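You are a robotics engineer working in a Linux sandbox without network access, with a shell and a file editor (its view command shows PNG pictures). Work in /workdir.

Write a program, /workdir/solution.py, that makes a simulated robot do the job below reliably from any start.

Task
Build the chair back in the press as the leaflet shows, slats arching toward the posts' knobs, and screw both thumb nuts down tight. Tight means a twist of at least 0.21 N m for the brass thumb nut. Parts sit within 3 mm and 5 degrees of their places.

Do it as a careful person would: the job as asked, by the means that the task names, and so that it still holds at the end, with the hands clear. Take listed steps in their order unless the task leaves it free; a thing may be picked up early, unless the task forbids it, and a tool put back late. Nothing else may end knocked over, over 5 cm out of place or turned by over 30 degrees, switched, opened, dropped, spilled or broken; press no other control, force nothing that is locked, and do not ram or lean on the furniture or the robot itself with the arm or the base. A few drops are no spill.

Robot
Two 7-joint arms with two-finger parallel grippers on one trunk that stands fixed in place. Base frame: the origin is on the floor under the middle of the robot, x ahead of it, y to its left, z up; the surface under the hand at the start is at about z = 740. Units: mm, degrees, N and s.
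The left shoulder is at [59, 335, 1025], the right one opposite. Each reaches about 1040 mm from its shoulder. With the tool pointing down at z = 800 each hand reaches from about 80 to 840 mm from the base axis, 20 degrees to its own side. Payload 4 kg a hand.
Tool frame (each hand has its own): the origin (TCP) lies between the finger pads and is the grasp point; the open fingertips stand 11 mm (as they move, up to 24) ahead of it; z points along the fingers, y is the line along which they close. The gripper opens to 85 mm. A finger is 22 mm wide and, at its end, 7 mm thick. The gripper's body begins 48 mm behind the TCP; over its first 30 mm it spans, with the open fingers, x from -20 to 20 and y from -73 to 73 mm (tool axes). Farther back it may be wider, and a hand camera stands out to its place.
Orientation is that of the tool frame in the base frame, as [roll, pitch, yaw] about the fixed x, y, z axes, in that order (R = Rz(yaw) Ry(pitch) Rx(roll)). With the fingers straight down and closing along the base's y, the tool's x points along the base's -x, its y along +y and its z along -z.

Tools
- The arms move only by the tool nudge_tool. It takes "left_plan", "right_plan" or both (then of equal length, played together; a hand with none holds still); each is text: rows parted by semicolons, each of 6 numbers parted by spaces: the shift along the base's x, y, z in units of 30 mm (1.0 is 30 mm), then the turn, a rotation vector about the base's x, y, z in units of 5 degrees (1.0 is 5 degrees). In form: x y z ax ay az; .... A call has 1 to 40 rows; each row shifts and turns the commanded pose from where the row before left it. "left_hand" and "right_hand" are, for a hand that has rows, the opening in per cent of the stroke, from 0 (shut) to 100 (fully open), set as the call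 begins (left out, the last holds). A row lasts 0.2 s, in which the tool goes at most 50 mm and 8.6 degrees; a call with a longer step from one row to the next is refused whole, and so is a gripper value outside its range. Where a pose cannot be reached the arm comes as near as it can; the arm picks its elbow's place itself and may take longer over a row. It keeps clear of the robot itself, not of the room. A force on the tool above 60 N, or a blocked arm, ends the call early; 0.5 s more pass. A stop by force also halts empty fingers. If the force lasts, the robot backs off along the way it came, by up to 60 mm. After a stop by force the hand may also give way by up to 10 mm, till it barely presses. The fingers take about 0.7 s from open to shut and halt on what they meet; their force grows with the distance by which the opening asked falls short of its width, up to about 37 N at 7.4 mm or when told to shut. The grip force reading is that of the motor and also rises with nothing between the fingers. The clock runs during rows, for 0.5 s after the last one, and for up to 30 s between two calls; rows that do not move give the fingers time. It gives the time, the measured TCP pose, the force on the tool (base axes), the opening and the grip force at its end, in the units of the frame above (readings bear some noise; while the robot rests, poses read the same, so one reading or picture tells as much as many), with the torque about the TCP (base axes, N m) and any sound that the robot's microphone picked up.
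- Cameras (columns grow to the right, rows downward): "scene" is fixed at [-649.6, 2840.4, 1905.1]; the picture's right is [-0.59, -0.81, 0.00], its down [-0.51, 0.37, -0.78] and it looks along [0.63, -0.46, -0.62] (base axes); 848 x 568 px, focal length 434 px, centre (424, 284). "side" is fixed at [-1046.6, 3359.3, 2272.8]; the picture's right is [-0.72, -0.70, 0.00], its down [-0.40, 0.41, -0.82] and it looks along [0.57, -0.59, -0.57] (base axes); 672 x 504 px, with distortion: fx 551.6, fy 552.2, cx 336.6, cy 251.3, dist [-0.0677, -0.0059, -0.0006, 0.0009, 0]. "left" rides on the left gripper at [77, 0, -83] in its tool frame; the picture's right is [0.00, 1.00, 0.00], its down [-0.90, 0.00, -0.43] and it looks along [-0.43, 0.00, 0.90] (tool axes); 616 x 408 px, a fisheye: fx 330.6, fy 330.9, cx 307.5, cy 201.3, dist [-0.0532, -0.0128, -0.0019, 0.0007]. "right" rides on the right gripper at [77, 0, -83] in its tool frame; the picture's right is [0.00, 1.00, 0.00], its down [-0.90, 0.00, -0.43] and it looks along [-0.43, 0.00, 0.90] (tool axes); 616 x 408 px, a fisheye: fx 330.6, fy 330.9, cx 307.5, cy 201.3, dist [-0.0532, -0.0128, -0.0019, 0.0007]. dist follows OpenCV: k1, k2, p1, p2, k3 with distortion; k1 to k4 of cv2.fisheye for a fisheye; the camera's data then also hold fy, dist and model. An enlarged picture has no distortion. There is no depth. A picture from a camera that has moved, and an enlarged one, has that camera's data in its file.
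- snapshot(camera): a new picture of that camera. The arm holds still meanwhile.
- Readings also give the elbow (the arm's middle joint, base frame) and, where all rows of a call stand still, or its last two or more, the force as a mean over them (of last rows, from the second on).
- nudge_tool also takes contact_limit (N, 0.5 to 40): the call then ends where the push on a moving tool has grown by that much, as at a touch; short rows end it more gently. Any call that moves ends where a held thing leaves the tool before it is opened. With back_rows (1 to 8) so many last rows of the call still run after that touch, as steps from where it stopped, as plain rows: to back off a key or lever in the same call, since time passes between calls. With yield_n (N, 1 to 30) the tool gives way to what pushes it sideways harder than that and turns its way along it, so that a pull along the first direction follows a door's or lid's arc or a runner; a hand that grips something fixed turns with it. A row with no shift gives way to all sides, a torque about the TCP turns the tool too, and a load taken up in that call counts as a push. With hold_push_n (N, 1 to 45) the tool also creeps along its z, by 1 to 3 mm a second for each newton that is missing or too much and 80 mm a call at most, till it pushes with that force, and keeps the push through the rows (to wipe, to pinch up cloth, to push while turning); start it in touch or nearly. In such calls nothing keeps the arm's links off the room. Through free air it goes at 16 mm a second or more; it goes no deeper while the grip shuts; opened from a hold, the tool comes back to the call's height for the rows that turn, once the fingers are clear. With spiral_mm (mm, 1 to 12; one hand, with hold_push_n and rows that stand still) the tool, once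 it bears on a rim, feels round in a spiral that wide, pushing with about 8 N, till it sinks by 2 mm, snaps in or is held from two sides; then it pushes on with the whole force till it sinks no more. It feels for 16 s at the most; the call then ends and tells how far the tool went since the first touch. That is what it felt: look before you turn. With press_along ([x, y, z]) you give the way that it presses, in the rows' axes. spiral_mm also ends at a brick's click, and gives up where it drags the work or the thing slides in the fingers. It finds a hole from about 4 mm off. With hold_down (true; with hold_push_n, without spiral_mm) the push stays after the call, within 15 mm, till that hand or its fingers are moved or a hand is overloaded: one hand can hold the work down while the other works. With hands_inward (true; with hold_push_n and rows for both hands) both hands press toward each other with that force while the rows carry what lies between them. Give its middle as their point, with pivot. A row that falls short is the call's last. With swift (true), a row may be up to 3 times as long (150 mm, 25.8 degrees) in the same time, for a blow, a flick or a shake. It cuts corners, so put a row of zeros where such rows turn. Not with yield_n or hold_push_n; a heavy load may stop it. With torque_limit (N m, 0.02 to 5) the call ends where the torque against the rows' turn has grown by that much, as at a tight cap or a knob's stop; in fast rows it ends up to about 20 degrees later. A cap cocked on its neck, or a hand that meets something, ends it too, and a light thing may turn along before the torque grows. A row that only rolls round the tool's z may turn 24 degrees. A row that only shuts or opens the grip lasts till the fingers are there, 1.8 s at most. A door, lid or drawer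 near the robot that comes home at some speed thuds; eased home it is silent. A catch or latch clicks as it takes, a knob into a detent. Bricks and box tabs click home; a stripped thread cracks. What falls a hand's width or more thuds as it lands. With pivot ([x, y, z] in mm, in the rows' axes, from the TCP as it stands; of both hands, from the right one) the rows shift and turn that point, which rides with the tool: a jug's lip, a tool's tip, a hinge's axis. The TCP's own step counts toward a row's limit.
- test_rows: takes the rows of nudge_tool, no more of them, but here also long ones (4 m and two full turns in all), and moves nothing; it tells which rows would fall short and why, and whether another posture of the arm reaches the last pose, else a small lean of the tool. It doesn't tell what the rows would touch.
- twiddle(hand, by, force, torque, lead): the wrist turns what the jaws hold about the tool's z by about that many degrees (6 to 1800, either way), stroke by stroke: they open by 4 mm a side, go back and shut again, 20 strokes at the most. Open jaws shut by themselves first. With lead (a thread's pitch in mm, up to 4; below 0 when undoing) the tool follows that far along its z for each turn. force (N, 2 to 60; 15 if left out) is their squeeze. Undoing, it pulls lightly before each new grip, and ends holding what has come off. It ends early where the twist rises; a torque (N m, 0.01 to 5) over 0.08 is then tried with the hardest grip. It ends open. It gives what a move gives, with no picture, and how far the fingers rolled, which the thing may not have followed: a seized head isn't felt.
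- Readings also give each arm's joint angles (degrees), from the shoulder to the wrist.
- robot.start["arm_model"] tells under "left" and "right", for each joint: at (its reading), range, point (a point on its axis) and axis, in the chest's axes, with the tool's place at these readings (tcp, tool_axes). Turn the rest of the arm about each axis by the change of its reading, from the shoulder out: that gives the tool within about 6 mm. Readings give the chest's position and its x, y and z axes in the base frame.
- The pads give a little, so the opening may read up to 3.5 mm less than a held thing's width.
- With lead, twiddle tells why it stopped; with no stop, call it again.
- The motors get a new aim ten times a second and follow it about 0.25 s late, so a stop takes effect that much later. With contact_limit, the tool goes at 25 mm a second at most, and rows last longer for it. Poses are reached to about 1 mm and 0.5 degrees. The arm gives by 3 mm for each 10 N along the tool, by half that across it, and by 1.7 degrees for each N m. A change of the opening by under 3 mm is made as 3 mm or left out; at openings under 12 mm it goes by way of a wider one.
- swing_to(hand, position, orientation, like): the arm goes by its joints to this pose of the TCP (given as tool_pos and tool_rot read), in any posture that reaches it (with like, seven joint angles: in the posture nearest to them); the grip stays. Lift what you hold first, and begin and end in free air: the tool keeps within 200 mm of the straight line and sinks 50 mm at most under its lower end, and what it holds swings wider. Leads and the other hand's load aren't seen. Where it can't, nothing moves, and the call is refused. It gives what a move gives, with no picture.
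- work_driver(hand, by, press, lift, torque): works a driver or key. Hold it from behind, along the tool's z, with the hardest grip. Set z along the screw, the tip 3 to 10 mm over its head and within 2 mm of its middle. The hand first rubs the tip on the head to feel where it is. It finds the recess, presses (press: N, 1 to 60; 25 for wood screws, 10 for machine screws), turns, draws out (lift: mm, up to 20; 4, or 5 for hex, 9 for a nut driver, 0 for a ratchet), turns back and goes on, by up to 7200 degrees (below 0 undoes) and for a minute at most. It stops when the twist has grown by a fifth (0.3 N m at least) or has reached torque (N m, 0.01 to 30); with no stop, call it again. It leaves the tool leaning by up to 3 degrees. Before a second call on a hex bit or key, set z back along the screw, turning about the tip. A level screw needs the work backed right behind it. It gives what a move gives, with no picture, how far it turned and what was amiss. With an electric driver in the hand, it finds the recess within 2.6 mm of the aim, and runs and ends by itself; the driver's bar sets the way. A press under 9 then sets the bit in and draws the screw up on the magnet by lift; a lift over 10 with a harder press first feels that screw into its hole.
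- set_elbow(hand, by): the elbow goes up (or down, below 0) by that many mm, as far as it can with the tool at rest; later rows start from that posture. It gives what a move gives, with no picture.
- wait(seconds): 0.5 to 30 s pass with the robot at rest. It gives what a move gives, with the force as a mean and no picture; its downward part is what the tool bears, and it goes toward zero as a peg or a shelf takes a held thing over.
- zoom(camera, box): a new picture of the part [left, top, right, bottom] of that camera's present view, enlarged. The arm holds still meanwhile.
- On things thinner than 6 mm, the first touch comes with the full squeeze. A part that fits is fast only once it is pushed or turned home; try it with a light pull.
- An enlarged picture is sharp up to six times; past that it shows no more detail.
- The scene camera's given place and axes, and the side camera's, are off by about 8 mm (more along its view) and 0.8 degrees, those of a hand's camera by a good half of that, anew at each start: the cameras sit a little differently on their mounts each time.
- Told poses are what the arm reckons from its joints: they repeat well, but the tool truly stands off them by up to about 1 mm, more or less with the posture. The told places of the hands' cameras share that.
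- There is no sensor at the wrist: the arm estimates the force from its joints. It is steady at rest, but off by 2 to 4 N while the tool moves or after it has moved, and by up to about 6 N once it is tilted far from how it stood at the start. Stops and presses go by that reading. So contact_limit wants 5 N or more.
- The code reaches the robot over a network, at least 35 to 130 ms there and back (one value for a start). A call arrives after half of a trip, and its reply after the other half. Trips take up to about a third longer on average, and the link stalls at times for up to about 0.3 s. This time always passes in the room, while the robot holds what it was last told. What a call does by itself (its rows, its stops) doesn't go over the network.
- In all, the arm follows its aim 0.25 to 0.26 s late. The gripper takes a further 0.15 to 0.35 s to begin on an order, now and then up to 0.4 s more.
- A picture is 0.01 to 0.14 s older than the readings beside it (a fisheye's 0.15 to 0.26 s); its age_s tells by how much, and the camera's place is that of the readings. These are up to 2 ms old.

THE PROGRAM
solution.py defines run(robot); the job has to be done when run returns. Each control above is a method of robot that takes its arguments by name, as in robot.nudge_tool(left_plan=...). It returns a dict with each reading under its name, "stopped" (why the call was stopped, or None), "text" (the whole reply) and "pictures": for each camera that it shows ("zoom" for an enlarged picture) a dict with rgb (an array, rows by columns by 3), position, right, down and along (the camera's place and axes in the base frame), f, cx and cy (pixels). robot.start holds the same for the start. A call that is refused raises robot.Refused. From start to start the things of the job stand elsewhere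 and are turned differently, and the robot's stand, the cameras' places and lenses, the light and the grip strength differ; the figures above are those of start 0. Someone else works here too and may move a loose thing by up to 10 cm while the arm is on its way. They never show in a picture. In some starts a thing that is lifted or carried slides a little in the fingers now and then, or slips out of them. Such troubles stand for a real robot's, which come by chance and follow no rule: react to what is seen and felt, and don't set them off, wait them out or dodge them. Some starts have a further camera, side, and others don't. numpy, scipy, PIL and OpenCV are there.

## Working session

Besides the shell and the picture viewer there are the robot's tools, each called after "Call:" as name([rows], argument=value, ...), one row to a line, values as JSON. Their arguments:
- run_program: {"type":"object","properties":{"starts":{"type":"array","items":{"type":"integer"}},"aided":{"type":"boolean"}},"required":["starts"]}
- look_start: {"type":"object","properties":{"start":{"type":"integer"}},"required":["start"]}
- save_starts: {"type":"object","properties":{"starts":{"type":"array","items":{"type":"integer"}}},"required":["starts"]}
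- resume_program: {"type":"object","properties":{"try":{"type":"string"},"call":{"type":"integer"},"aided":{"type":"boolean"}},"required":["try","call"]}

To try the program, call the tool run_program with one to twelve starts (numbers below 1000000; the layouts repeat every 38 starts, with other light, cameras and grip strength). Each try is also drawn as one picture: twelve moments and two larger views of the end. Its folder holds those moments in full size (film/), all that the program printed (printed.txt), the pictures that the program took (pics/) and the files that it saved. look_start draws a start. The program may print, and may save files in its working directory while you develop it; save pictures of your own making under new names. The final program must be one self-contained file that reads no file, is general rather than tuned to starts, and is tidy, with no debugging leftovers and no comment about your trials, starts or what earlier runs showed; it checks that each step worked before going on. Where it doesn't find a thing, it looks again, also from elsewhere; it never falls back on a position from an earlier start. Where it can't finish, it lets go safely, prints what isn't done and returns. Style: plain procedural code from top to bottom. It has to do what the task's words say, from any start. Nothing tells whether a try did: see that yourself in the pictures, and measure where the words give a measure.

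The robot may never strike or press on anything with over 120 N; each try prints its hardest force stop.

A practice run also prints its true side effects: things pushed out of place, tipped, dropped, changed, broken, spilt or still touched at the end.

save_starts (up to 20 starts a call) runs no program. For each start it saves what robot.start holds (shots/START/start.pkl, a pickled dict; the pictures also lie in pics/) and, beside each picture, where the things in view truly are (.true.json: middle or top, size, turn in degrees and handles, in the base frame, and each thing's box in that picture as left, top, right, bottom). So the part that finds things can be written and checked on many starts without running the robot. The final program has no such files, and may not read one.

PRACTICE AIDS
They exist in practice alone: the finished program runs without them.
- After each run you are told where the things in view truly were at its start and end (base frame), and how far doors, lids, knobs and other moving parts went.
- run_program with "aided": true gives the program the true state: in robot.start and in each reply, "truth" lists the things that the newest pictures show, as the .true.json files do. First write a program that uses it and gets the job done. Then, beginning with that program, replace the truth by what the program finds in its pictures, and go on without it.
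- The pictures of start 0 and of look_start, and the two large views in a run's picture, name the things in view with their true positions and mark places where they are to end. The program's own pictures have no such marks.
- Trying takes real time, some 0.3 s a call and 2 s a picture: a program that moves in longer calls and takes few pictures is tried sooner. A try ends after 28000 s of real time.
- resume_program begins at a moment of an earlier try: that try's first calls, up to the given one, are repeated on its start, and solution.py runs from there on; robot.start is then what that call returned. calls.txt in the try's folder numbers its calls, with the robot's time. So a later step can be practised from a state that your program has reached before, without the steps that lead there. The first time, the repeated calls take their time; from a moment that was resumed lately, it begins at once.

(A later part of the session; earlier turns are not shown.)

```bash
cd /workdir && cat src/a_geom.py src/b_arm.py
```

```text
import itertools
from collections import namedtuple

import cv2
import numpy as np
from scipy.ndimage import gaussian_filter1d
from scipy.spatial import ConvexHull
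from scipy.spatial.distance import cdist
from scipy.spatial.transform import Rotation

# ---------------------------------------------------------------- poses (4x4, mm and degrees)

UP = np.array([0.0, 0.0, 1.0])


def frame(at=(0, 0, 0), turn=(0, 0, 0)):
    pose = np.eye(4)
    pose[:3, :3] = Rotation.from_rotvec(np.radians(turn)).as_matrix()
    pose[:3, 3] = at
    return pose


def shift(x=0.0, y=0.0, z=0.0):
    return frame((x, y, z))


def turn(x=0.0, y=0.0, z=0.0):
    return frame(turn=(x, y, z))


def inv(pose):
    return np.linalg.inv(pose)


def apply(pose, points):
    return np.asarray(points, float) @ pose[:3, :3].T + pose[:3, 3]


def nudged(pose, step):
    """The pose shifted by step[:3] and turned about its origin by step[3:], both in base axes."""
    out = turn(*step[3:]) @ pose
    out[:3, 3] = pose[:3, 3] + step[:3]
    return out


def gap(start, end):
    """The step that takes one pose to another."""
    spin = Rotation.from_matrix(end[:3, :3] @ start[:3, :3].T).as_rotvec(degrees=True)
    return np.r_[end[:3, 3] - start[:3, 3], spin]


def size(vector):
    return float(np.linalg.norm(vector))


def unit(vectors):
    vectors = np.asarray(vectors, float)
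    return vectors / np.maximum(np.linalg.norm(vectors, axis=-1, keepdims=True), 1e-9)


def yaw_of(pose):
    return float(np.degrees(np.arctan2(pose[1, 0], pose[0, 0])))


def tilt_of(pose):
    return float(np.degrees(np.arccos(np.clip(pose[2, 2], -1, 1))))


def aim(at, heading, pitch):
    """A tool pose whose fingers point `pitch` off straight down toward `heading`, camera on top."""
    return frame(at) @ turn(z=heading) @ turn(y=-pitch) @ turn(x=180)


# ---------------------------------------------------------------- shapes of the parts


def box(x0, x1, y0, y1, z0, z1):
    return np.array(list(itertools.product((x0, x1), (y0, y1), (z0, z1))), float)


def ring(radius, z, x=0.0, y=0.0, sides=24):
    angle = np.arange(sides) * 2 * np.pi / sides
    return np.c_[x + radius * np.cos(angle), y + radius * np.sin(angle), np.full(sides, z)]


def lathe(profile, x=0.0, y=0.0, sides=24):
    return np.vstack([ring(radius, z, x, y, sides) for radius, z in profile])


def rectangle(half_x, half_y, z, x=0.0, y=0.0):
    return np.array([[x + a * half_x, y + b * half_y, z] for a, b in ((1, 1), (-1, 1), (-1, -1), (1, -1))])


def shape(solids, marks=(), spacing=2.0):
    """A part made of convex solids (point sets) and marks (closed lines, seen where they run counterclockwise).

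    Its edges are kept as sample points, each with the edge's direction and the normals of the two
    faces that meet there."""
    planes, edges = [], []
    for points in solids:
        hull = ConvexHull(points)
        planes.append(np.unique(hull.equations.round(6), axis=0))
        for face, (corners, neighbours) in enumerate(zip(hull.simplices, hull.neighbors)):
            for k, other in enumerate(neighbours):
                one, two = hull.equations[face, :3], hull.equations[other, :3]
                if other > face and one @ two < 0.99995:
                    edges.append((points[corners[k - 1]], points[corners[k - 2]], one, two, one @ two < 0.88))
    for line in marks:
        normal = unit(np.cross(line[1] - line[0], line[2] - line[1]))
        edges += [(a, b, normal, normal, True) for a, b in zip(line, np.roll(line, 1, axis=0))]
    rows = []
    for a, b, one, two, sharp in edges:
        length = size(b - a)
        count = int(np.clip(round(length / spacing), 1, 12 + length / spacing / 3))
        rows += [np.r_[a + (b - a) * (k + 0.5) / count, (b - a) / length, one, two, sharp] for k in range(count)]
    rows = np.array(rows)

    def solid_at(points):
        return np.any([(points @ each[:, :3].T + each[:, 3]).max(axis=1) < 0 for each in planes], axis=0)

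    points, one, two = rows[:, :3], 0.3 * rows[:, 6:9], 0.3 * rows[:, 9:12]
    if len(solids) > 1:
        seam = (solid_at(points + one - two) | solid_at(points - one + two)) & ~solid_at(points + one + two)
        rows = rows[~(seam & (np.abs((one * two).sum(axis=1)) < 0.04))]
    return {"solids": solids, "planes": planes, "points": rows[:, :3], "along": rows[:, 3:6],
            "one": rows[:, 6:9], "two": rows[:, 9:12], "sharp": rows[:, 12] > 0}


def joined(things, radius=np.inf):
    """Several parts (shape, pose) as one, with only those edges that lie within a radius of its origin."""
    out = {key: np.vstack([part[key] @ pose[:3, :3].T for part, pose in things]) for key in ("along", "one", "two")}
    out["points"] = np.vstack([apply(pose, part["points"]) for part, pose in things])
    out["sharp"] = np.hstack([part["sharp"] for part, _ in things])
    out = {key: rows[np.linalg.norm(out["points"], axis=1) < radius] for key, rows in out.items()}
    return dict(out, planes=[planes @ inv(pose) for part, pose in things for planes in part["planes"]])
# ---------------------------------------------------------------- the robot and its arms

HANDS = ("right", "left")
OTHER = {"left": "right", "right": "left"}
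SIDE = {"left": 1, "right": -1}
UPPER_ARM, FOREARM, WRIST = 420.8, 314.4, 309.5
PARKED = {"left": np.array([-35.0, -20, 0, 95, 0, 80, 0]), "right": np.array([0.0, -25, 0, 90, 0, 85, 0])}
NOW = {}      # the robot and its latest readings
AIM = {}      # the pose that each tool was last told to take
NOTHING = np.zeros((0, 4))
LOAD = {"left": NOTHING, "right": NOTHING}      # balls round what a hand holds, in its frame
CHANCE = np.random.default_rng(0)


class Trouble(Exception):
    """A step did not work out."""


def call(control, **arguments):
    reply = getattr(NOW["robot"], control)(**arguments)
    NOW.update(reply)
    return reply


def tool(hand):
    pose = shift(*NOW[hand + "_tool_pos"])
    pose[:3, :3] = Rotation.from_euler("xyz", NOW[hand + "_tool_rot"], degrees=True).as_matrix()
    return pose


def joints(hand):
    return np.array(NOW[hand + "_joint angles"], float)


def opening(hand):
    return NOW[hand + "_gripper_width"]


def chain(hand, angles):
    """For each posture, a point on each joint's axis, the axes, and the tool's pose."""
    model, angles = NOW["arm_model"][hand], np.atleast_2d(angles)
    spin = np.tile(np.array(NOW["chest axes"], float).T, (len(angles), 1, 1))
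    place = np.tile(np.array(NOW["chest position"], float), (len(angles), 1))
    points, axes = np.zeros((2, len(angles), 7, 3))
    for k, (point, axis) in enumerate(zip(np.array(model["point"]), unit(model["axis"]))):
        points[:, k], axes[:, k] = spin @ point + place, spin @ axis
        spin = spin @ Rotation.from_rotvec(np.radians(angles[:, k:k + 1] - model["at"][k]) * axis).as_matrix()
        place = points[:, k] - spin @ point
    poses = np.tile(np.eye(4), (len(angles), 1, 1))
    poses[:, :3, :3] = spin @ Rotation.from_matrix(np.array(model["tool_axes"]).T).as_matrix()
    poses[:, :3, 3] = spin @ np.array(model["tcp"]) + place
    return points, axes, poses


def jacobian(points, axes, poses):
    """Tool speeds for each joint's speed: shifts in units of 300 mm, turns in radians."""
    return np.concatenate([np.cross(axes, poses[:, None, :3, 3] - points) / 300, axes], axis=2).transpose(0, 2, 1)


def settle(hand, angles, pose, rounds=3):
    """Bring the tool from nearby postures to the pose by the least change; also tells which got there."""
    for _ in range(rounds):
        points, axes, poses = chain(hand, angles)
        error = np.c_[(pose[:3, 3] - poses[:, :3, 3]) / 300,
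                      Rotation.from_matrix(pose[:3, :3] @ poses[:, :3, :3].transpose(0, 2, 1)).as_rotvec()]
        speeds = jacobian(points, axes, poses)
        back = speeds.transpose(0, 2, 1)
        angles = angles + np.degrees(back @ np.linalg.solve(speeds @ back + 1e-5 * np.eye(6), error[..., None]))[..., 0]
    return angles, np.linalg.norm(error, axis=1) < 0.004


def shoulder_of(hand):
    return np.array(NOW["arm_model"][hand]["point"][1]) @ NOW["chest axes"] + NOW["chest position"]


def stretch(hand, poses):
    """How far the wrist would be from the shoulder."""
    return np.linalg.norm(poses[..., :3, 3] - WRIST * poses[..., :3, 2] - shoulder_of(hand), axis=-1)


def postures(hand, pose):
    """Postures all round the elbow's circle that put the tool at the pose."""
    _, axes, rest = chain(hand, np.zeros(7))
    shoulder, wrist = shoulder_of(hand), pose[:3, 3] - WRIST * pose[:3, 2]
    span, line = size(wrist - shoulder), unit(wrist - shoulder)
    if not 250 < span < UPPER_ARM + FOREARM - 3:
        return np.zeros((0, 7))
    along = (UPPER_ARM ** 2 - FOREARM ** 2 + span ** 2) / (2 * span)
    aside = unit(np.cross(line, UP))
    swivel = np.radians(np.arange(-96, 97, 12))[:, None]
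    elbow = along * line + np.sqrt(UPPER_ARM ** 2 - along ** 2) * (
        np.cos(swivel) * np.cross(aside, line) + np.sin(swivel) * aside)
    upper, fore = unit(elbow), unit(wrist - shoulder - elbow)
    hinge = unit(np.cross(upper, fore))
    first = Rotation.from_matrix(np.stack([np.cross(hinge, upper), hinge, upper], axis=2))
    second = Rotation.from_matrix(np.stack([np.cross(hinge, fore), hinge, fore], axis=2))
    last = second.inv() * Rotation.from_matrix(pose[:3, :3] @ rest[0, :3, :3].T)
    bend = np.degrees(np.arccos((upper * fore).sum(axis=1)))
    ways = [[angles, angles * (1, -1, 1) + (180, 0, 180)]
            for angles in (part.as_euler("ZYZ", degrees=True) for part in (first, last))]
    angles = np.vstack([np.c_[a, bend, b] for a in ways[0] for b in ways[1]])
    angles, there = settle(hand, (angles * np.round(axes[0].sum(axis=1)) + 180) % 360 - 180, pose, 5)
    return angles[there & (slack(hand, angles) > 0)]


def limits(hand):
    """The ranges that the joints are kept in; the wrist is never bent backward."""
    low, high = np.array(NOW["arm_model"][hand]["range"]).T
    return (np.maximum(low + 6, (-130, -32, -130, 0, -130, 2, -180)),
            np.minimum(high - 6, (130, 120, 130, 180, 130, 120, 180)))


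def slack(hand, angles):
    """How many degrees the nearest joint is from where it should stop."""
    low, high = limits(hand)
    return np.minimum(angles - low, high - angles).min(axis=-1)


def strain(hand, angles):
    """A cost that grows near the joints' stops and where the arm is nimble in too few ways."""
    nimble = np.linalg.svd(jacobian(*chain(hand, angles)), compute_uv=False)[:, -1]
    return (np.maximum(0, 1 - slack(hand, angles) / 20) ** 2 * 3 + np.maximum(0, 1 - nimble / 0.3) ** 2 * 5)


def between(start, end, length, angle):
    """Poses from after the start to the end, no farther apart than the length and the angle."""
    step = gap(start, end)
    count = int(max(1, np.ceil(size(step[:3]) / length), np.ceil(size(step[3:]) / angle)))
    return [nudged(start, step * (k + 1) / count) for k in range(count)]


# ---------------------------------------------------------------- keeping clear of things


def fingertip(width):
    """How far the fingertips stand ahead of the grasp point."""
    return np.sqrt(57.5 ** 2 - (width / 2 - 5.7) ** 2) - 33.0


def hand_balls(width):
    """Balls (x, y, z, radius) that cover the gripper and the wrist, in the tool's frame."""
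    tip, half = fingertip(width), width / 2
    finger = [(x, half + 4, tip - z, 4) for x in (-7.5, 0, 7.5) for z in (3.5, 11, 19)]
    finger += [(x, half + out, tip - z, r) for x in (-5, 5) for out, z, r in ((7, 29, 7), (13, 42, 12), (22, 52, 13))]
    finger += [(0, 30 + half / 2, -58, 17), (0, 50 + half / 5, -75, 17), (0, 18, -68, 22)]
    finger += [(-42, 10, -92, 18), (-42, 10, -110, 18), (55, 22, -152, 30)]
    body = [(0, 0, -110, 44), (80, 0, -98, 27)]
    body += [(0, 0, z, 52) for z in (-170, -215, -260)]
    return np.array(finger + [(x, -y, z, r) for x, y, z, r in finger] + body)


def carried(poses, balls):
    return np.einsum("nij,kj->nki", poses[:, :3, :3], balls[:, :3]) + poses[:, None, :3, 3]


def arm_balls(hand, angles, width, load):
    """The centres, for each posture, and the radii of balls that cover an arm with its load."""
    points, _, poses = chain(hand, angles)
    share = np.linspace(0, 1, 7)[None, 1:, None]
    links = [points[:, a, None] + share * (points[:, b, None] - points[:, a, None]) for a, b in ((1, 3), (3, 5))]
    balls = np.vstack([hand_balls(width), load])
    radii = np.r_[62, 62, 62, 62, 66, 82, 62, 58, 58, 58, 58, 66, balls[:, 3]]
    return np.concatenate(links + [carried(poses, balls)], axis=1), radii


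def room_for(centres, radii, blocks):
    """For each set of balls, the least distance to any of the blocks (pose, half sizes)."""
    least = np.full(len(centres), 60.0)
    low, high = centres.min(axis=0) - radii[:, None] - 60, centres.max(axis=0) + radii[:, None] + 60
    for pose, half in blocks:
        extent = np.abs(pose[:3, :3]) @ half
        near = ((high > pose[:3, 3] - extent) & (low < pose[:3, 3] + extent)).all(axis=1)
        if near.any():
            out = np.abs((centres[:, near] - pose[:3, 3]) @ pose[:3, :3]) - half
            distance = np.linalg.norm(np.maximum(out, 0), axis=2) + np.minimum(out.max(axis=2), 0)
            least = np.minimum(least, (distance - radii[near]).min(axis=1))
    return least


def apart(hand, angles, width, load, others):
    """For each posture, the least distance to the other arm in any of its postures."""
    centres, radii = arm_balls(hand, angles, width, load)
    big = (radii > 16) | (np.arange(len(radii)) >= len(radii) - len(load))
    least = np.full(len(centres), 200.0)
    for posture in others:
        theirs, their_radii = arm_balls(OTHER[hand], posture, opening(OTHER[hand]), LOAD[OTHER[hand]])
        distance = (cdist(centres[:, big].reshape(-1, 3), theirs[0]) - their_radii).min(axis=1)
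        least = np.minimum(least, (distance.reshape(len(centres), -1) - radii[big]).min(axis=1) - 55)
    return least


def room(hand, angles, width, load, blocks, others=None):
    """For each posture, the least distance to the blocks, to the arm's own upper part and to the other arm.

    The other arm is taken as it stands, unless postures are given for it."""
    centres, radii = arm_balls(hand, angles, width, load)
    big = np.flatnonzero((radii > 16) | (np.arange(len(radii)) >= len(radii) - len(load)))[10:]
    own = np.linalg.norm(centres[:, big, None] - centres[:, None, :4], axis=3) - radii[big, None]
    return np.min([room_for(centres, radii, blocks), own.min(axis=(1, 2)) - 55,
                   apart(hand, angles, width, load, [joints(OTHER[hand])] if others is None else others)], axis=0)


def tracks_along(hand, angles, path, width, blocks):
    """For those postures from which the tool can follow the path: how the joints would go, and the strain."""
    tracks, cost = angles[:, None], np.zeros(len(angles))
    for pose in [path[0]] + [pose for a, b in zip(path, path[1:]) for pose in between(a, b, 35, 8)]:
        if len(tracks):
            angles, there = settle(hand, tracks[:, -1], pose)
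            keep = there & (slack(hand, angles) > 0) & (room(hand, angles, width, NOTHING, blocks, [PARKED[OTHER[hand]]]) > 0)
            cost = np.maximum(cost, strain(hand, angles))[keep]
            tracks = np.concatenate([tracks, angles[:, None]], axis=1)[keep]
    return tracks, cost


def can_follow(hand, path, width, blocks):
    return len(tracks_along(hand, joints(hand)[None], [tool(hand)] + path, width, blocks)[0]) > 0


def best_track(hand, path, width, blocks):
    """The cost of the best way for the joints to take the tool along a path, and their postures on it."""
    tracks, cost = tracks_along(hand, postures(hand, path[0]), path, width, blocks)
    if not len(tracks):
        return np.inf, None
    first = tracks[:, 0]
    centres, radii = arm_balls(hand, first, width, NOTHING)
    cost = cost + np.maximum(0, 1 - room_for(centres[:, :12], radii[:12], blocks) / 60) ** 2 * 2
    cost = cost + np.abs(first - joints(hand)).max(axis=1) / 120 + ((first[:, 0::2] / 130) ** 2).sum(axis=1) / 2
    return cost.min(), tracks[np.argmin(cost)]


def effort(start, end):
    """How long and how wide a swing between postures is."""
    change = np.abs(np.asarray(end) - start)
    return change.max(axis=-1) + 0.4 * change[..., :4].sum(axis=-1)


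def free_share(starts, targets, free):
    """For each swing between postures, the share of it that can be gone through free postures."""
    counts = np.ceil(np.abs(targets - starts).max(axis=1) / 1.6).clip(1)
    done, going = np.zeros(len(starts)), np.ones(len(starts), bool)
    while going.any():
        shares = np.minimum(1, (done[going, None] + np.arange(1, 13)) / counts[going, None])
        angles = starts[going, None] + shares[..., None] * (targets - starts)[going, None]
        steps = free(angles.reshape(-1, 7)).reshape(-1, 12).cumprod(axis=1).sum(axis=1)
        done[going] += steps
        going[going] = (steps == 12) & (done < counts)[going]
    return np.minimum(1, done / counts)


def shortened(way, free):
    """The cost and the postures of the shortest way that goes through some of a way's postures."""
    first, second = np.triu_indices(len(way), 1)
    clear = (second == first + 1) | (free_share(way[first], way[second], free) == 1)
    best = [(0.0, [])] + [(np.inf, [])] * (len(way) - 1)
    for a, b in zip(first[clear], second[clear]):
        best[b] = min(best[b], (best[a][0] + effort(way[a], way[b]) + 20, best[a][1] + [b]))
    return best[-1][0], list(way[best[-1][1]])


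def route(hand, goal, blocks, straight):
    """Postures through which the arm can swing to the goal without touching anything, or None.

    Trees of free swings are grown from both ends until they meet."""
    ends, width = np.array([joints(hand), goal]), opening(hand)
    swept = LOAD[hand][:, 3] + 0.12 * np.linalg.norm(LOAD[hand][:, :3], axis=1)      # a long load swings wide

    def spare(angles):
        poses = chain(hand, angles)[2]
        return np.c_[room(hand, angles, width, LOAD[hand], blocks), room_for(carried(poses, LOAD[hand]), swept, blocks),
                     -100 * poses[:, 2, 2] + 22]

    def free(angles):
        wanted = (tight + 1.5 * np.abs(angles[:, None] - ends).max(axis=2)[..., None]).min(axis=1)
        return (spare(angles) >= np.minimum(22, wanted)).all(axis=1)

    def grow(tree, targets):
        tips = np.array([branch[-1] for branch in tree])
        nearest = effort(tips[:, None], targets).argmin(axis=0)
        shares = free_share(tips[nearest], targets, free)
        stops = tips[nearest] + (np.where(shares < 1, 0.7 * shares, 1)[:, None] * (targets - tips[nearest]))
        new = [tree[k] + [stop] for k, stop in zip(nearest, stops)]
        tree += [branch for branch in new if effort(*branch[-2:]) > 8]
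        return new, shares == 1

    tight = spare(ends) - 2
    if straight and free_share(ends[:1], ends[1:], free)[0] == 1:
        return [goal]
    line, trees = np.linspace(*ends, 5), [[[end]] for end in ends]
    raised = [settle(hand, angles[None], shift(x=-back, z=up) @ pose, 5)[0][0]
              for angles, pose in zip(line, chain(hand, line)[2]) for up, back in ((70, 0), (140, 40), (220, 100), (60, 120))]
    for count in range(30):
        near = np.vstack([raised, line, (line + PARKED[hand]) / 2])
        targets = np.clip(CHANCE.normal(near, min(45, 4 * (count - straight) ** 2 + 1)), *limits(hand))
        mine = grow(trees[count % 2], targets)[0]
        theirs, met = grow(trees[1 - count % 2], np.array([branch[-1] for branch in mine]))
        ways = [np.array(a + b[-2::-1])[::1 - count % 2 * 2] for a, b, there in zip(mine, theirs, met) if there]
        if ways:
            ways = sorted(ways, key=lambda way: effort(way[:-1], way[1:]).sum())[:4]
            return min((shortened(way, free) for way in ways), key=lambda result: result[0])[1]
    return None


# ---------------------------------------------------------------- moving


def swing(hand, goal):
    """Go by the joints, in pieces short enough for the tool to keep near a straight line; tells if it got there."""
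    start = joints(hand)
    track = chain(hand, np.linspace(start, goal, 21))[2]
    places = track[:, :3, 3]
    if (np.linalg.norm(places - np.linspace(places[0], places[-1], 21), axis=1).max() > 150
            or places[:, 2].min() < places[[0, -1], 2].min() - 35):
        return swing(hand, (start + goal) / 2) and swing(hand, goal)
    try:
        call("swing_to", hand=hand, position=places[-1].tolist(), like=goal.tolist(),
             orientation=Rotation.from_matrix(track[-1, :3, :3]).as_euler("xyz", degrees=True).tolist())
    except NOW["robot"].Refused:
        return False
    AIM[hand] = tool(hand) if NOW["stopped"] else track[-1]
    if NOW["stopped"]:
        raise Trouble(NOW["stopped"])
    return np.abs(joints(hand) - goal).max() < 12


def travel(hand, goal, blocks):
    """Swing to a posture; tells whether a way there was found."""
    for attempt in range(5):
        if np.abs(goal - joints(hand)).max() < 0.5:
            return True
        stops = route(hand, goal, blocks, attempt == 0)
        if stops is None:
            break
        if all(swing(hand, stop) for stop in stops):
            return not move(hand, [], rest=1)
    return False


def move(hand, poses, speed=150, width=None, rest=0, **options):
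    """Take the tool along straight lines through the poses; tells whether it was stopped on the way."""
    steps = [AIM[hand]]
    for pose in poses:
        steps += between(steps[-1], pose, speed * 0.2, 8.5)
    steps += steps[-1:] * rest
    if width is not None:
        options[hand + "_hand"] = float(np.clip(width / 0.85, 0, 100))
    for first in range(0, len(steps) - 1, 40):
        piece = steps[first:first + 41]
        rows = [gap(a, b) / (30, 30, 30, 5, 5, 5) for a, b in zip(piece, piece[1:])]
        call("nudge_tool", **{hand + "_plan": ";".join(" ".join(f"{v:.5f}" for v in row) for row in rows)}, **options)
        AIM[hand] = piece[-1]
        if NOW["stopped"]:
            AIM[hand] = tool(hand)
            return True
    return False


def grip(hand, width):
    move(hand, [], width=width, rest=1)


def move_exactly(hand, pose, span):
    """Take the tool to a pose, and make up for what it falls short by at the far end of a span."""
    move(hand, [pose], 80, rest=1)
    for _ in range(2):
        short = gap(tool(hand), pose)
        if size(short[:3]) + np.radians(size(short[3:])) * span > 0.7:
            move(hand, [nudged(AIM[hand], 0.8 * short)], rest=1)
```

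```bash
cd /workdir && cat src/e_parts.py src/f_find.py src/g_plan.py
```

```text
# ---------------------------------------------------------------- the parts, each in its own frame

TABLE = 740.0
RUNG_HOLES, SLAT_SLOTS = (-167.0, -107.0, -47.0), (18.3, 78.3, 138.3)      # along a post, from its middle
CRADLES, RODS, ROD_TOP = (-115.0, 130.0), (-240.0, 240.0), 248.0            # on the press, from its middle


def block(x0, x1, y0, y1, z0, z1):
    return shift((x0 + x1) / 2, (y0 + y1) / 2, (z0 + z1) / 2), np.array([x1 - x0, y1 - y0, z1 - z0]) / 2


def holds(point, headings, width, pitches, depths, cost=0.0, liked=15):
    """Grasps (tool pose, width, cost) round a point, which the fingertips pass by one of the depths."""
    return [(aim(point, heading, pitch) @ shift(x=5 * np.sin(np.radians(pitch)), z=depth - fingertip(width)), width,
             cost + ((pitch - liked) / 45) ** 2 + (depths[0] - depth) / 8)
            for heading in headings for pitch in pitches for depth in depths]


def odd_holds(point, headings, width, depths):
    """Grasps from all round the line along which the fingers close, for a part that lies otherwise than it should."""
    return [(aim(point, heading, pitch) @ shift(x=x, z=depth - fingertip(width)), width,
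             2 + abs(x) / 8 + (depths[0] - depth) / 6)
            for heading in headings for pitch in range(0, 360, 10) for x in (-8, -4, 0, 4, 8) for depth in depths]


def part(solids, marks, grasps, turns=(0,), flips=(0,), spacing=1.5, odd=()):
    """A part's shape with the blocks and balls that cover it, its grasps and the turns that leave it alike."""
    out = shape(solids, marks, spacing)
    out["blocks"] = [block(*np.c_[points.min(axis=0), points.max(axis=0)].ravel()) for points in solids]
    low, high = np.vstack(solids).min(axis=0), np.vstack(solids).max(axis=0)
    cells = np.ceil((high - low) / max(min(high - low), 14) - 0.2).clip(1).astype(int)
    out["balls"] = np.array([[*(low + (np.array(cell) + 0.5) * (high - low) / cells), size((high - low) / cells) / 2.3]
                             for cell in np.ndindex(*cells)])
    return dict(out, grasps=grasps, odd=odd, alike=np.array([turn(z=z) @ turn(x=x) for z in turns for x in flips]))


def make_press():
    solids = [box(-39.5, 39.5, -269.5, 269.5, 0, 19.6)]
    for y in CRADLES:
        solids.append(box(-25, 25, y - 13.8, y + 13.8, 19.6, 28))
        solids += [np.array([[side * x, y + end, z] for end in (-13.8, 13.8)
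                             for x, z in ((14.35, 28), (25, 28), (25, 55), (17.35, 55), (14.35, 52))]) for side in (1, -1)]
    for y, side in ((-214.3, -1), (200.8, 1)):
        solids.append(np.array([[x, y + side * out, z] for x in (-15, 15)
                                for out, z in ((0, 19.6), (14, 19.6), (14, 50), (3.4, 50), (0, 46.6))]))
    solids += [lathe([(4, 26), (4, ROD_TOP - 1.2), (2.8, ROD_TOP)], 0, y) for y in RODS]
    return part(solids, (), [], spacing=2.0)


def make_post():
    body = np.array([[x + way * inset, a * y, b * z] for x, way in ((-207, 1), (173, -1))
                     for inset, y, z in ((0, 14, 9), (3.5, 9, 14)) for a in (1, -1) for b in (1, -1)])
    knob = lathe([(6.2, 177.3), (11, 184.6), (11.5, 191.5), (8, 200.5), (3, 206.5)])[:, ::-1]
    marks = [ring(r, z, x) for x in RUNG_HOLES for r, z in ((5, 12.4), (6.6, 14))]
    marks += [rectangle(13.1 + out, 3.1 + out, 12.4 + out, x) for x in SLAT_SLOTS for out in (0, 1.6)]
    grasps = [(side @ pose, width, cost) for side in (np.eye(4), turn(x=180)) for x in (-12, -50, 25)
              for pose, width, cost in holds((x, 0, 0), (0, 180), 28, range(-30, 71, 10), (11, 7), abs(x + 12) / 30)]
    return part([body, knob], marks, grasps, spacing=2.0)


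def make_rung():
    half = [(4.0, 69), (4.75, 68.2), (4.76, 55), (5.7, 35), (6.35, 15)]
    grasps = holds((0, 0, 55), (0,), 10.5, range(-55, 66, 10), (12, 5), liked=5)
    return part([lathe(half + [(6.5, 0)] + [(r, -z) for r, z in half])], (), grasps, range(0, 360, 15), (0, 180),
                odd=odd_holds((0, 0, 50), (0,), 10.5, (9, 4)))


def make_slat():
    body = np.array([[x, y, 53 * z] for z in np.linspace(-1, 1, 13) for y in (-3, 3)
                     for x in (-12.5, 12.5 + 12.6 * np.cos(z * np.pi / 2))])
    tenons = [np.vstack([rectangle(12.4, 3, 53 * end), rectangle(12.4, 3, 68.2 * end), rectangle(11.6, 2.2, 69 * end)])
              for end in (1, -1)]
    grasps = holds((0, 0, 54), (0, 180), 6, range(-30, 61, 10), (12,), liked=5)
    grasps += holds((0, 0, 62), (90, -90), 25, range(-55, 66, 10), (6, 4), cost=1.0)
    odd = odd_holds((0, 0, 60), (90, -90), 25, (5, 1.5)) + odd_holds((0, 0, 54), (0, 180), 6, (9,))
    return part([body] + tenons, (), grasps, flips=(0, 180), odd=odd)


def make_saddle():
    solids = [box(-14, 14, -25, 25, 0, 12), box(-14, 14, 14.5, 25, -12, 0), box(-14, 14, -25, -14.5, -12, 0)]
    grasps = holds((0, 0, 2), (0,), 50, range(-20, 61, 10), (10, 6))
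    grasps += holds((0, 0, 9), (90,), 28, range(-20, 61, 10), (6, 3), cost=0.5)
    odd = odd_holds((0, 0, 1), (0,), 50, (9, 5)) + odd_holds((0, 0, 6), (90,), 28, (8, 4))
    return part(solids, (), grasps, (0, 180), odd=odd)


def make_bar():
    grasps = [grasp for x in (0, -40, 40)
              for grasp in holds((x, 0, 0), (0,), 30, (*range(-30, 51, 10), 54, 57), (7, 4, 1), abs(x) / 25)]
    return part([box(-260, 260, -15, 15, -10, 10)], [ring(5, 10, x) for x in RODS], grasps, (0, 180), (0, 180), 2.0)


def make_washer():
    grasps = holds((0, 0, 0), (0,), 24, range(-30, 66, 10), (5,), liked=35)
    return part([lathe([(12, -1.5), (12, 1.5)])], [ring(4.5, 1.5), ring(4.5, -1.5)[::-1]], grasps, range(0, 360, 15), (0, 180),
                1.0, odd_holds((0, 0, 0), (0,), 24, (2, 0, -1)))


def make_nut():
    solids = [lathe([(16, -2.5), (16, 7.5)], sides=12), lathe([(9, -7.5), (9, -2.5)])]
    grasps = holds((0, 0, 1), (15,), 31, range(-30, 66, 10), (6, 3), liked=25)
    return part(solids, [ring(4.3, 7.5), ring(4.3, -7.5)[::-1]], grasps, range(0, 360, 30), spacing=1.0,
                odd=odd_holds((0, 0, 2.5), (15,), 31, (6, 3)))


def make_leaflet():
    """A card that leans back on an easel, from the middle of its foot."""
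    lean = turn(y=26)
    out = part([np.vstack([apply(lean, box(0, 1, -210, 210, 0, 300)), rectangle(70, 210, 0, 75)])], (), [], spacing=6.0)
    pose, half = block(-4, 140, -214, 214, -10, 305)
    return dict(out, blocks=[(lean @ pose, half)])


def make_fingers():
    """The outlines that a hand's camera sees on the wide open fingers, in the tool's frame."""
    lines = [np.array([[x, 42.75, z] for x, z in ((-11, -26.3), (11, -26.3), (11, 9.2), (9, 11.2), (-9, 11.2), (-11, 9.2))]),
             np.array([[11, y, z] for y, z in ((44.3, -26.3), (49.4, -26.3), (49.4, 8), (44.3, 8))]),
             np.array([[x, y, -26.3] for x, y in ((11, 42.75), (-11, 42.75), (-11, 44.3), (11, 44.3))])]
    return shape([], lines + [line[::-1] * (1, -1, 1) for line in lines], 1.5)


PARTS = {"fingers": make_fingers(), "press": make_press(), "post": make_post(), "rung": make_rung(), "slat": make_slat(),
         "saddle": make_saddle(), "bar": make_bar(), "washer": make_washer(), "nut": make_nut(), "leaflet": make_leaflet(),
         "rack": part([np.vstack([box(-62.5, 62.5, -80, 80, 0, 20), rectangle(60.5, 78, 22)])], (), [], spacing=2.0),
         "rest": part([box(-60, 60, -30, 30, 0, 3), box(-41, -29, -22, 22, 3, 15), box(29, 41, -22, 22, 3, 15)],
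                      (), [], (0, 180))}
LYING = {      # how things are laid out on the table
    "rack": [turn(z=0), turn(z=180)], "rest": [turn(z=0)], "bar": [shift(z=10)], "saddle": [shift(z=12)],
    "nut": [shift(z=7.5)], "post": [turn(z=z) @ shift(17, 0, 14) @ turn(x=180) for z in (0, 180)]}
UPSET = {      # how else parts may come to lie
    "rung": [shift(z=6.5) @ turn(y=90)], "slat": [shift(z=3) @ turn(z=90) @ turn(x=90)], "washer": [shift(z=1.5)],
    "nut": [shift(z=7.5) @ turn(x=180), shift(z=15.5) @ turn(y=90) @ turn(z=15)],
    "saddle": [shift(z=12) @ turn(x=180), shift(z=14) @ turn(y=90), shift(z=14) @ turn(y=-90)],
    "post": [turn(z=z) @ shift(17, 0, 14) for z in (0, 180)], "bar": []}
# ---------------------------------------------------------------- spotting things on the table

CELL = 2.5
PALE, RUDDY = np.float32([1.6, 0, -1]), np.float32([3, -2.4, -0.6])      # mixes of tones in which things stand out
Outline = namedtuple("Outline", "line rims mix step sweep", defaults=(180,))


def closed(corners):
    return np.vstack([corners, corners[:1]])[:, :2]


OUTLINES = {      # the line round a lying thing, the heights of its lower and upper rim, the step and sweep of its yaw
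    "press": Outline(closed(rectangle(39.5, 269.5, 0)), (0, 19.6), RUDDY, 1.0),
    "leaflet": Outline(np.array([[0, 210], [0, 70], [0, -70], [0, -210]]), (0, 0), np.float32([0.3, 0.3, 0.3]), 1.0),
    "rack": Outline(closed(rectangle(62.5, 80, 0)), (0, 22), RUDDY, 4.0),
    "rest": Outline(closed(rectangle(60, 30, 0)), (0, 3), PALE, 5.0),
    "bar": Outline(closed(rectangle(260, 15, 0)), (0, 20), PALE, 1.0),
    "post": Outline(closed(rectangle(190, 14, 0)), (4, 24), PALE, 1.25),
    "saddle": Outline(closed(rectangle(14, 25, 0)), (4, 24), RUDDY, 10.0),
    "nut": Outline(closed(ring(15.8, 0)), (2, 14), PALE, 180.0),
    "washer": Outline(closed(ring(12, 0)), (0, 3), PALE, 180.0),
    "rung": Outline(closed(np.array([(69, -4.8), (69, 4.8), (0, 6.4), (-69, 4.8), (-69, -4.8), (0, -6.4)])),
                    (6, 6), PALE, 2.5),
    "slat": Outline(closed(np.array([(69, -12.5), (69, 12.5), (53, 12.5), (27, 21.5), (0, 25), (-27, 21.5),
                                     (-53, 12.5), (-69, 12.5), (-69, -12.5)])), (0, 6), RUDDY, 2.5, 360)}


def cells_behind(shot, grid, points):
    """Where on a level grid (column, row) the points seem to lie in a picture."""
    eye = camera_of(shot)[:3, 3]
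    cast = eye + (points - eye) * (eye[2] - grid[0, 0, 2]) / np.maximum(eye[2] - points[:, 2:], 5)
    return np.clip((cast - grid[0, 0])[:, 1::-1] / CELL, -20000, 20000).round().astype(np.int32)


def covered(shot, grid, solids, spots):
    """Which cells of a level grid lie behind any of the solids (point sets), or next to any of the spots."""
    mask = np.zeros(grid.shape[:2], np.uint8)
    for points in solids:
        if points[:, 2].min() < camera_of(shot)[2, 3] - 5:
            cv2.fillConvexPoly(mask, cv2.convexHull(cells_behind(shot, grid, points)), 1)
    for column, row in cells_behind(shot, grid, spots).tolist():
        cv2.circle(mask, (column, row), 1, 1, -1)
    return mask > 0


def rim_maps(kind, shots, low, high, known, fallen, ground):
    """For 24 directions, how much each place looks like the rim of a thing whose side faces that way.

    A fallen part may lie on other things, so it may be lighter or darker than its ground."""
    mix = np.c_[PALE, RUDDY] if fallen else np.c_[OUTLINES[kind].mix, np.zeros(3, np.float32)]
    xs, ys = (np.arange(a, b, CELL) for a, b in zip(low, high))
    level = np.stack(np.meshgrid(xs, ys, [ground], indexing="ij"), axis=-1)[:, :, 0]
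    total, weight = (np.full((24, len(xs), len(ys)), value, np.float32) for value in (0.03, 0.1))
    solids = [apply(pose, points) for part, pose in known for points in part["solids"]]
    solids = [points for points in solids if not fallen or points[:, 2].max() > ground + 32]
    corners = unit([p for p in itertools.product((-1, 0, 1), repeat=3) if any(p)])
    for shot in shots:
        toward = (camera_of(shot)[:3, 3] - level).astype(np.float32)
        sharpness = np.minimum(1, 0.9 * shot["f"] ** 2 * toward[..., 2] / np.linalg.norm(toward, axis=2) ** 3)
        arms = [ball[:3] + (ball[3] + 2) * corners for ball in shot["arms"]]
        edges = np.vstack([np.zeros((0, 3))] + [apply(pose, part["points"][visible_edges(part, pose, shot, ())[0]])
                                                for part, pose in known if fallen])
        views = []
        for grid in (level + (0, 0, z) for z in OUTLINES[kind].rims):
            pixels = project(shot, grid).astype(np.float32)
            view = cv2.remap(shot["tone"] @ mix, pixels[..., 0], pixels[..., 1], cv2.INTER_LINEAR)
            slope = np.stack(np.gradient(cv2.GaussianBlur(view, (0, 0), 0.8), axis=(0, 1)), axis=-1)
            seen = in_picture(shot, grid) & ~covered(shot, grid, solids + arms, edges)
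            views.append((slope, (slope ** 2).sum(axis=(2, 3)), sharpness * seen))
        for k, way in enumerate(ring(1, 0)[:, :2].astype(np.float32)):
            facing = toward[..., :2] @ way > 0
            for (slope, steep, seen), side in zip(views, (facing, ~facing)):
                rise = slope[..., 0] * way[0] + slope[..., 1] * way[1]
                fall = ((rise if fallen else np.minimum(0, rise)) ** 2).sum(axis=2)
                total[k] += seen * side * fall / (3 * steep - 2 * fall + 0.035 ** 2)
                weight[k] += seen * side
    return total / weight


def sides_of(line):
    """Points along an outline with the way that it faces there, gathered by the quarter that they face."""
    sides = {}
    for a, b in zip(line, line[1:]):
        facing, count = np.degrees(np.arctan2(a[0] - b[0], b[1] - a[1])), int(np.clip(size(b - a) / 7, 1, 16))
        sides.setdefault(round(facing / 90) % 4, []).extend(
            (a + (b - a) * (k + 0.5) / count, facing) for k in range(count))
    return list(sides.values())


def spot(kind, shots, low, high, known, count, fallen=False, ground=TABLE):
    """The likeliest places (score, pose) between two corners of a thing of this kind that lies at some height."""
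    outline, maps = OUTLINES[kind], rim_maps(kind, shots, low, high, known, fallen, ground)
    sides, (rows, columns) = sides_of(outline.line), maps.shape[1:]
    pad = int(np.linalg.norm(outline.line, axis=1).max() / CELL) + 2
    maps = np.pad(maps, ((0, 0), (pad, pad), (pad, pad)), constant_values=0.1)
    best, yaws = np.zeros((2, rows, columns), np.float32)
    for yaw in np.arange(0, outline.sweep, outline.step) - 90:
        spin, score = turn(z=yaw)[:2, :2], 1.0
        for side in sides:
            total = np.zeros((rows, columns), np.float32)
            for point, facing in side:
                row, column = np.round(spin @ point / CELL).astype(int) + pad
                total += maps[round((facing + yaw) / 15) % 24, row:row + rows, column:column + columns]
            score = score * (total / len(side) + 0.05) ** (len(side) ** 0.5 / sum(len(s) ** 0.5 for s in sides))
        yaws[score > best], best = yaw, np.maximum(best, score)
    places = []
    for _ in range(count):
        row, column = np.unravel_index(np.argmax(best), best.shape)
        places.append((float(best[row, column]),
                       shift(low[0] + row * CELL, low[1] + column * CELL, ground) @ turn(z=yaws[row, column])))
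        cv2.circle(best, (int(column), int(row)), 10, 0.0, -1)
    return places
# ---------------------------------------------------------------- choosing a grasp

THINGS = {}      # name -> pose of each thing whose place is known; a name begins with the thing's kind
BACK_OFF, LIFT = 70.0, 50.0
Reach = namedtuple("Reach", "cost pose width track")


def kind_of(name):
    return name.split()[0]


def part_of(name):
    return PARTS[kind_of(name)]


def span_of(name):
    """How far a part reaches from its middle."""
    return np.linalg.norm(part_of(name)["points"], axis=1).max()


def ways_of(name):
    return LYING.get(kind_of(name), []) + UPSET[kind_of(name)]


def things_but(*names):
    return [(part_of(name), pose) for name, pose in THINGS.items() if name not in names]


def solid_blocks(*names):
    """The blocks that cover all known things but the named ones."""
    return [(place @ pose, half) for thing, place in things_but(*names) for pose, half in thing["blocks"]]


def blocks_but(*names):
    """What the arms must keep clear of: the room round the press, and all known things but the named ones."""
    press = THINGS["press"]
    fixed = [block(-345, 600, -600, 1500, -120, 1.2), block(-1500, 1500, -700, -486, -700, 1500),
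             block(115, 330, 395, 900, 0, 290), block(330, 500, -700, 1500, 0, 1500),
             block(-330, 330, 545, 1300, 0, 330)]
    if "rack" not in THINGS:
        fixed += [block(-400, 200, -500, 600, 0, 160), block(90, 330, -420, 120, 0, 290)]
    return [(press @ pose, half) for pose, half in fixed] + [block(-260, -110, -90, 90, 0, 2200)] + solid_blocks(*names)


def hand_room(poses, width, blocks):
    balls = hand_balls(width)
    return room_for(carried(poses, balls), balls[:, 3], blocks)


def pick_path(pose, lift=LIFT):
    return [pose @ shift(z=-BACK_OFF), pose, shift(z=lift) @ pose]


def place_path(pose, drop):
    return [shift(z=drop) @ pose, pose, pose @ shift(z=-BACK_OFF)]


def rough_costs(hand, name, poses, height, width, blocks, part_pose):
    """For tool poses at a part, a quick cost (infinite where the hand won't fit) and the opening to come with."""
    cost, wide = np.full(len(poses), np.inf), np.zeros(len(poses))
    reach = np.array([stretch(hand, p) for p in (poses, shift(z=height) @ poses, poses @ shift(z=-BACK_OFF))])
    index = np.flatnonzero((reach.min(axis=0) > 262) & (reach.max(axis=0) < 729) & (poses[:, 2, 2] < -0.2))
    for some in (blocks[:1], blocks):
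        if len(index):
            index = index[hand_room(poses[index], width, some) > 0]
    own = [(part_pose @ pose, half) for pose, half in part_of(name)["blocks"]]
    for extra in (6, 10, 16):
        if not len(index):
            break
        ways = [poses[index] @ shift(z=-back) for back in (0, 12, 25, 45)]
        spare = np.min([hand_room(way, width + extra, blocks) for way in ways], axis=0)
        index = index[(spare > 0) & (hand_room(poses[index], width + extra, own) > -1)]
        cost[index], wide[index] = (16 - extra) / 5, width + extra
    across = np.maximum(0, poses[:, 1, 3] * -SIDE[hand] - 60) / 200
    return cost + across + np.maximum(0, reach.max(axis=0) - 660) / 25 + np.maximum(0, 340 - reach.min(axis=0)) / 40, wide


def facing(hand, poses):
    """A small cost for tool poses whose camera is not on the side away from the shoulder."""
    away = unit((poses[:, :3, 3] - shoulder_of(hand)) * (1, 1, 0))
    return 0.5 * (1 - (unit(poses[:, :3, 0] * (1, 1, 0)) * away).sum(axis=1))


def reachable(hand, poses, costs, widths, path, height, blocks):
    """Those of the likeliest tool poses at a part that the arm can come to and leave again."""
    order = [k for k in np.argsort(costs + facing(hand, poses))[:5] if np.isfinite(costs[k])]
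    tried = [(k, *best_track(hand, path(poses[k], height), widths[k], blocks)) for k in order]
    return [Reach(costs[k] + cost, poses[k], widths[k], track) for k, cost, track in tried if track is not None]


def choose_grasp(name, start, goal, drop, grasps):
    """The best of the grasps for taking a part from a pose and lowering it by `drop` to its goal, or None."""
    alike, blocks, options = part_of(name)["alike"], blocks_but(name), []
    for hand, (grasp, width, cost) in itertools.product(HANDS, grasps):
        picks, places = start @ alike @ grasp, goal @ alike @ grasp
        if max(picks[:, 2, 2].min(), places[:, 2, 2].min()) < -0.2:
            pick_cost, pick_wide = rough_costs(hand, name, picks, LIFT, width, blocks, start)
            if np.isfinite(pick_cost.min()):
                place_cost, place_wide = rough_costs(hand, name, places, drop, width, blocks, goal)
                options.append((cost + pick_cost.min() + place_cost.min(), cost, hand, grasp, width,
                                (picks, pick_cost, pick_wide, pick_path, LIFT),
                                (places, place_cost, place_wide, place_path, drop)))
    best = {"cost": np.inf}
    for count, (rough, cost, hand, grasp, width, *ends) in enumerate(sorted(options, key=lambda option: option[0])):
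        if rough + 1.0 >= best["cost"] or (count > 12 and "hand" in best):
            break
        for pick, place in itertools.product(*(reachable(hand, *end, blocks) for end in ends)):
            total = cost + pick.cost + place.cost + effort(pick.track[-1], place.track[0]) * span_of(name) / 30000
            if total < best["cost"]:
                best = {"cost": total, "name": name, "hand": hand, "width": width, "held": inv(grasp),
                        "pick": pick.pose, "pick width": pick.width,
                        "goal": place.pose @ inv(grasp), "place width": place.width}
    return best if "hand" in best else None


def plan_move(name, start, goal, drop):
    return (choose_grasp(name, start, goal, drop, part_of(name)["grasps"])
            or choose_grasp(name, start, goal, drop, part_of(name)["odd"]))


def upset(name, pose, goal):
    """By how many degrees a part must be tipped to lie as it does at its goal."""
    return np.degrees(np.arccos(np.clip(((pose @ part_of(name)["alike"])[:, 2, :3] @ goal[2, :3]).max(), -1, 1)))


def stopovers(name, way):
    """Poses in which a part could lie in this way on the table, those with most room round them first."""
    press, balls = THINGS["press"], part_of(name)["balls"]
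    poses = np.array([press @ shift(x, y) @ turn(z=yaw) @ way for x in range(-300, -99, 25)
                      for y in range(-330, 331, 30) for yaw in CHANCE.uniform(0, 360, 4)])
    edge, half = block(-900, -365, -900, 900, 0, 900)
    spare = room_for(carried(poses, balls), balls[:, 3], blocks_but(name)[1:] + [(press @ edge, half)])
    order = np.argsort(np.abs(poses[:, 1, 3]) / 10 - spare + CHANCE.normal(0, 4, len(poses)))
    return poses[order[spare[order] > 15][:12]]


def plan_stopover(name, goal, drop):
    """A plan for laying a part down so that it can then be taken to its goal, or at least lies nearer its way up."""
    start, nearer = THINGS[name], None
    for way in sorted(ways_of(name), key=lambda way: upset(name, way, goal)):
        gain = upset(name, start, goal) - upset(name, way, goal)
        for pose in stopovers(name, way) if gain > -30 else ():
            plan = plan_move(name, start, pose, LIFT)
            if plan and plan_move(name, pose, goal, drop):
                return plan
            if gain > 45:
                nearer = nearer or plan
    return nearer


# ---------------------------------------------------------------- bringing the hands into place


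def look_at(hand, points, toward, distance, others=()):
    """Bring a free hand's camera to bear on the points, out of the other arm's way; tells whether it got there."""
    blocks = blocks_but()
    goal = viewpoint(hand, points, np.array(toward, float), distance, blocks, [joints(OTHER[hand]), *others])
    if goal is None or not travel(hand, goal, blocks):
        return False
    if opening(hand) < 80:
        grip(hand, 85)
    return True


def far_end(name, pose, hand):
    """The end of a long part that this hand's camera should watch: the lower one, or that on its side."""
    points = apply(pose, part_of(name)["points"])
    return points[np.argmax(0.2 * SIDE[hand] * points[:, 1] - points[:, 2])]


def watch(hand, point, toward, others=()):
    return look_at(hand, point + box(-40, 40, -60, 60, -30, 50), np.multiply(toward, (1, SIDE[hand], 1)), 330, others)


def park(hand):
    return travel(hand, PARKED[hand], blocks_but())


def go(hand, path, width, name):
    """Bring a hand to where a path begins, in a posture from which it can follow it; the other arm makes way."""
    track, other = best_track(hand, path, width, blocks_but(name))[1], OTHER[hand]
    if track is None:
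        raise Trouble(f"cannot reach there for the {kind_of(name)}")
    passed = np.vstack([np.linspace(joints(hand), track[0], 8)[1:], track])
    for attempt in range(3):
        if attempt or apart(hand, passed, width, LOAD[hand], [joints(other)]).min() < 25:
            if not park(other) and park(hand):
                park(other)
        if apart(hand, track, width, LOAD[hand], [joints(other)]).min() > 0 and travel(hand, track[0], blocks_but()):
            return track
    raise Trouble(f"found no free way for the {kind_of(name)}")
```

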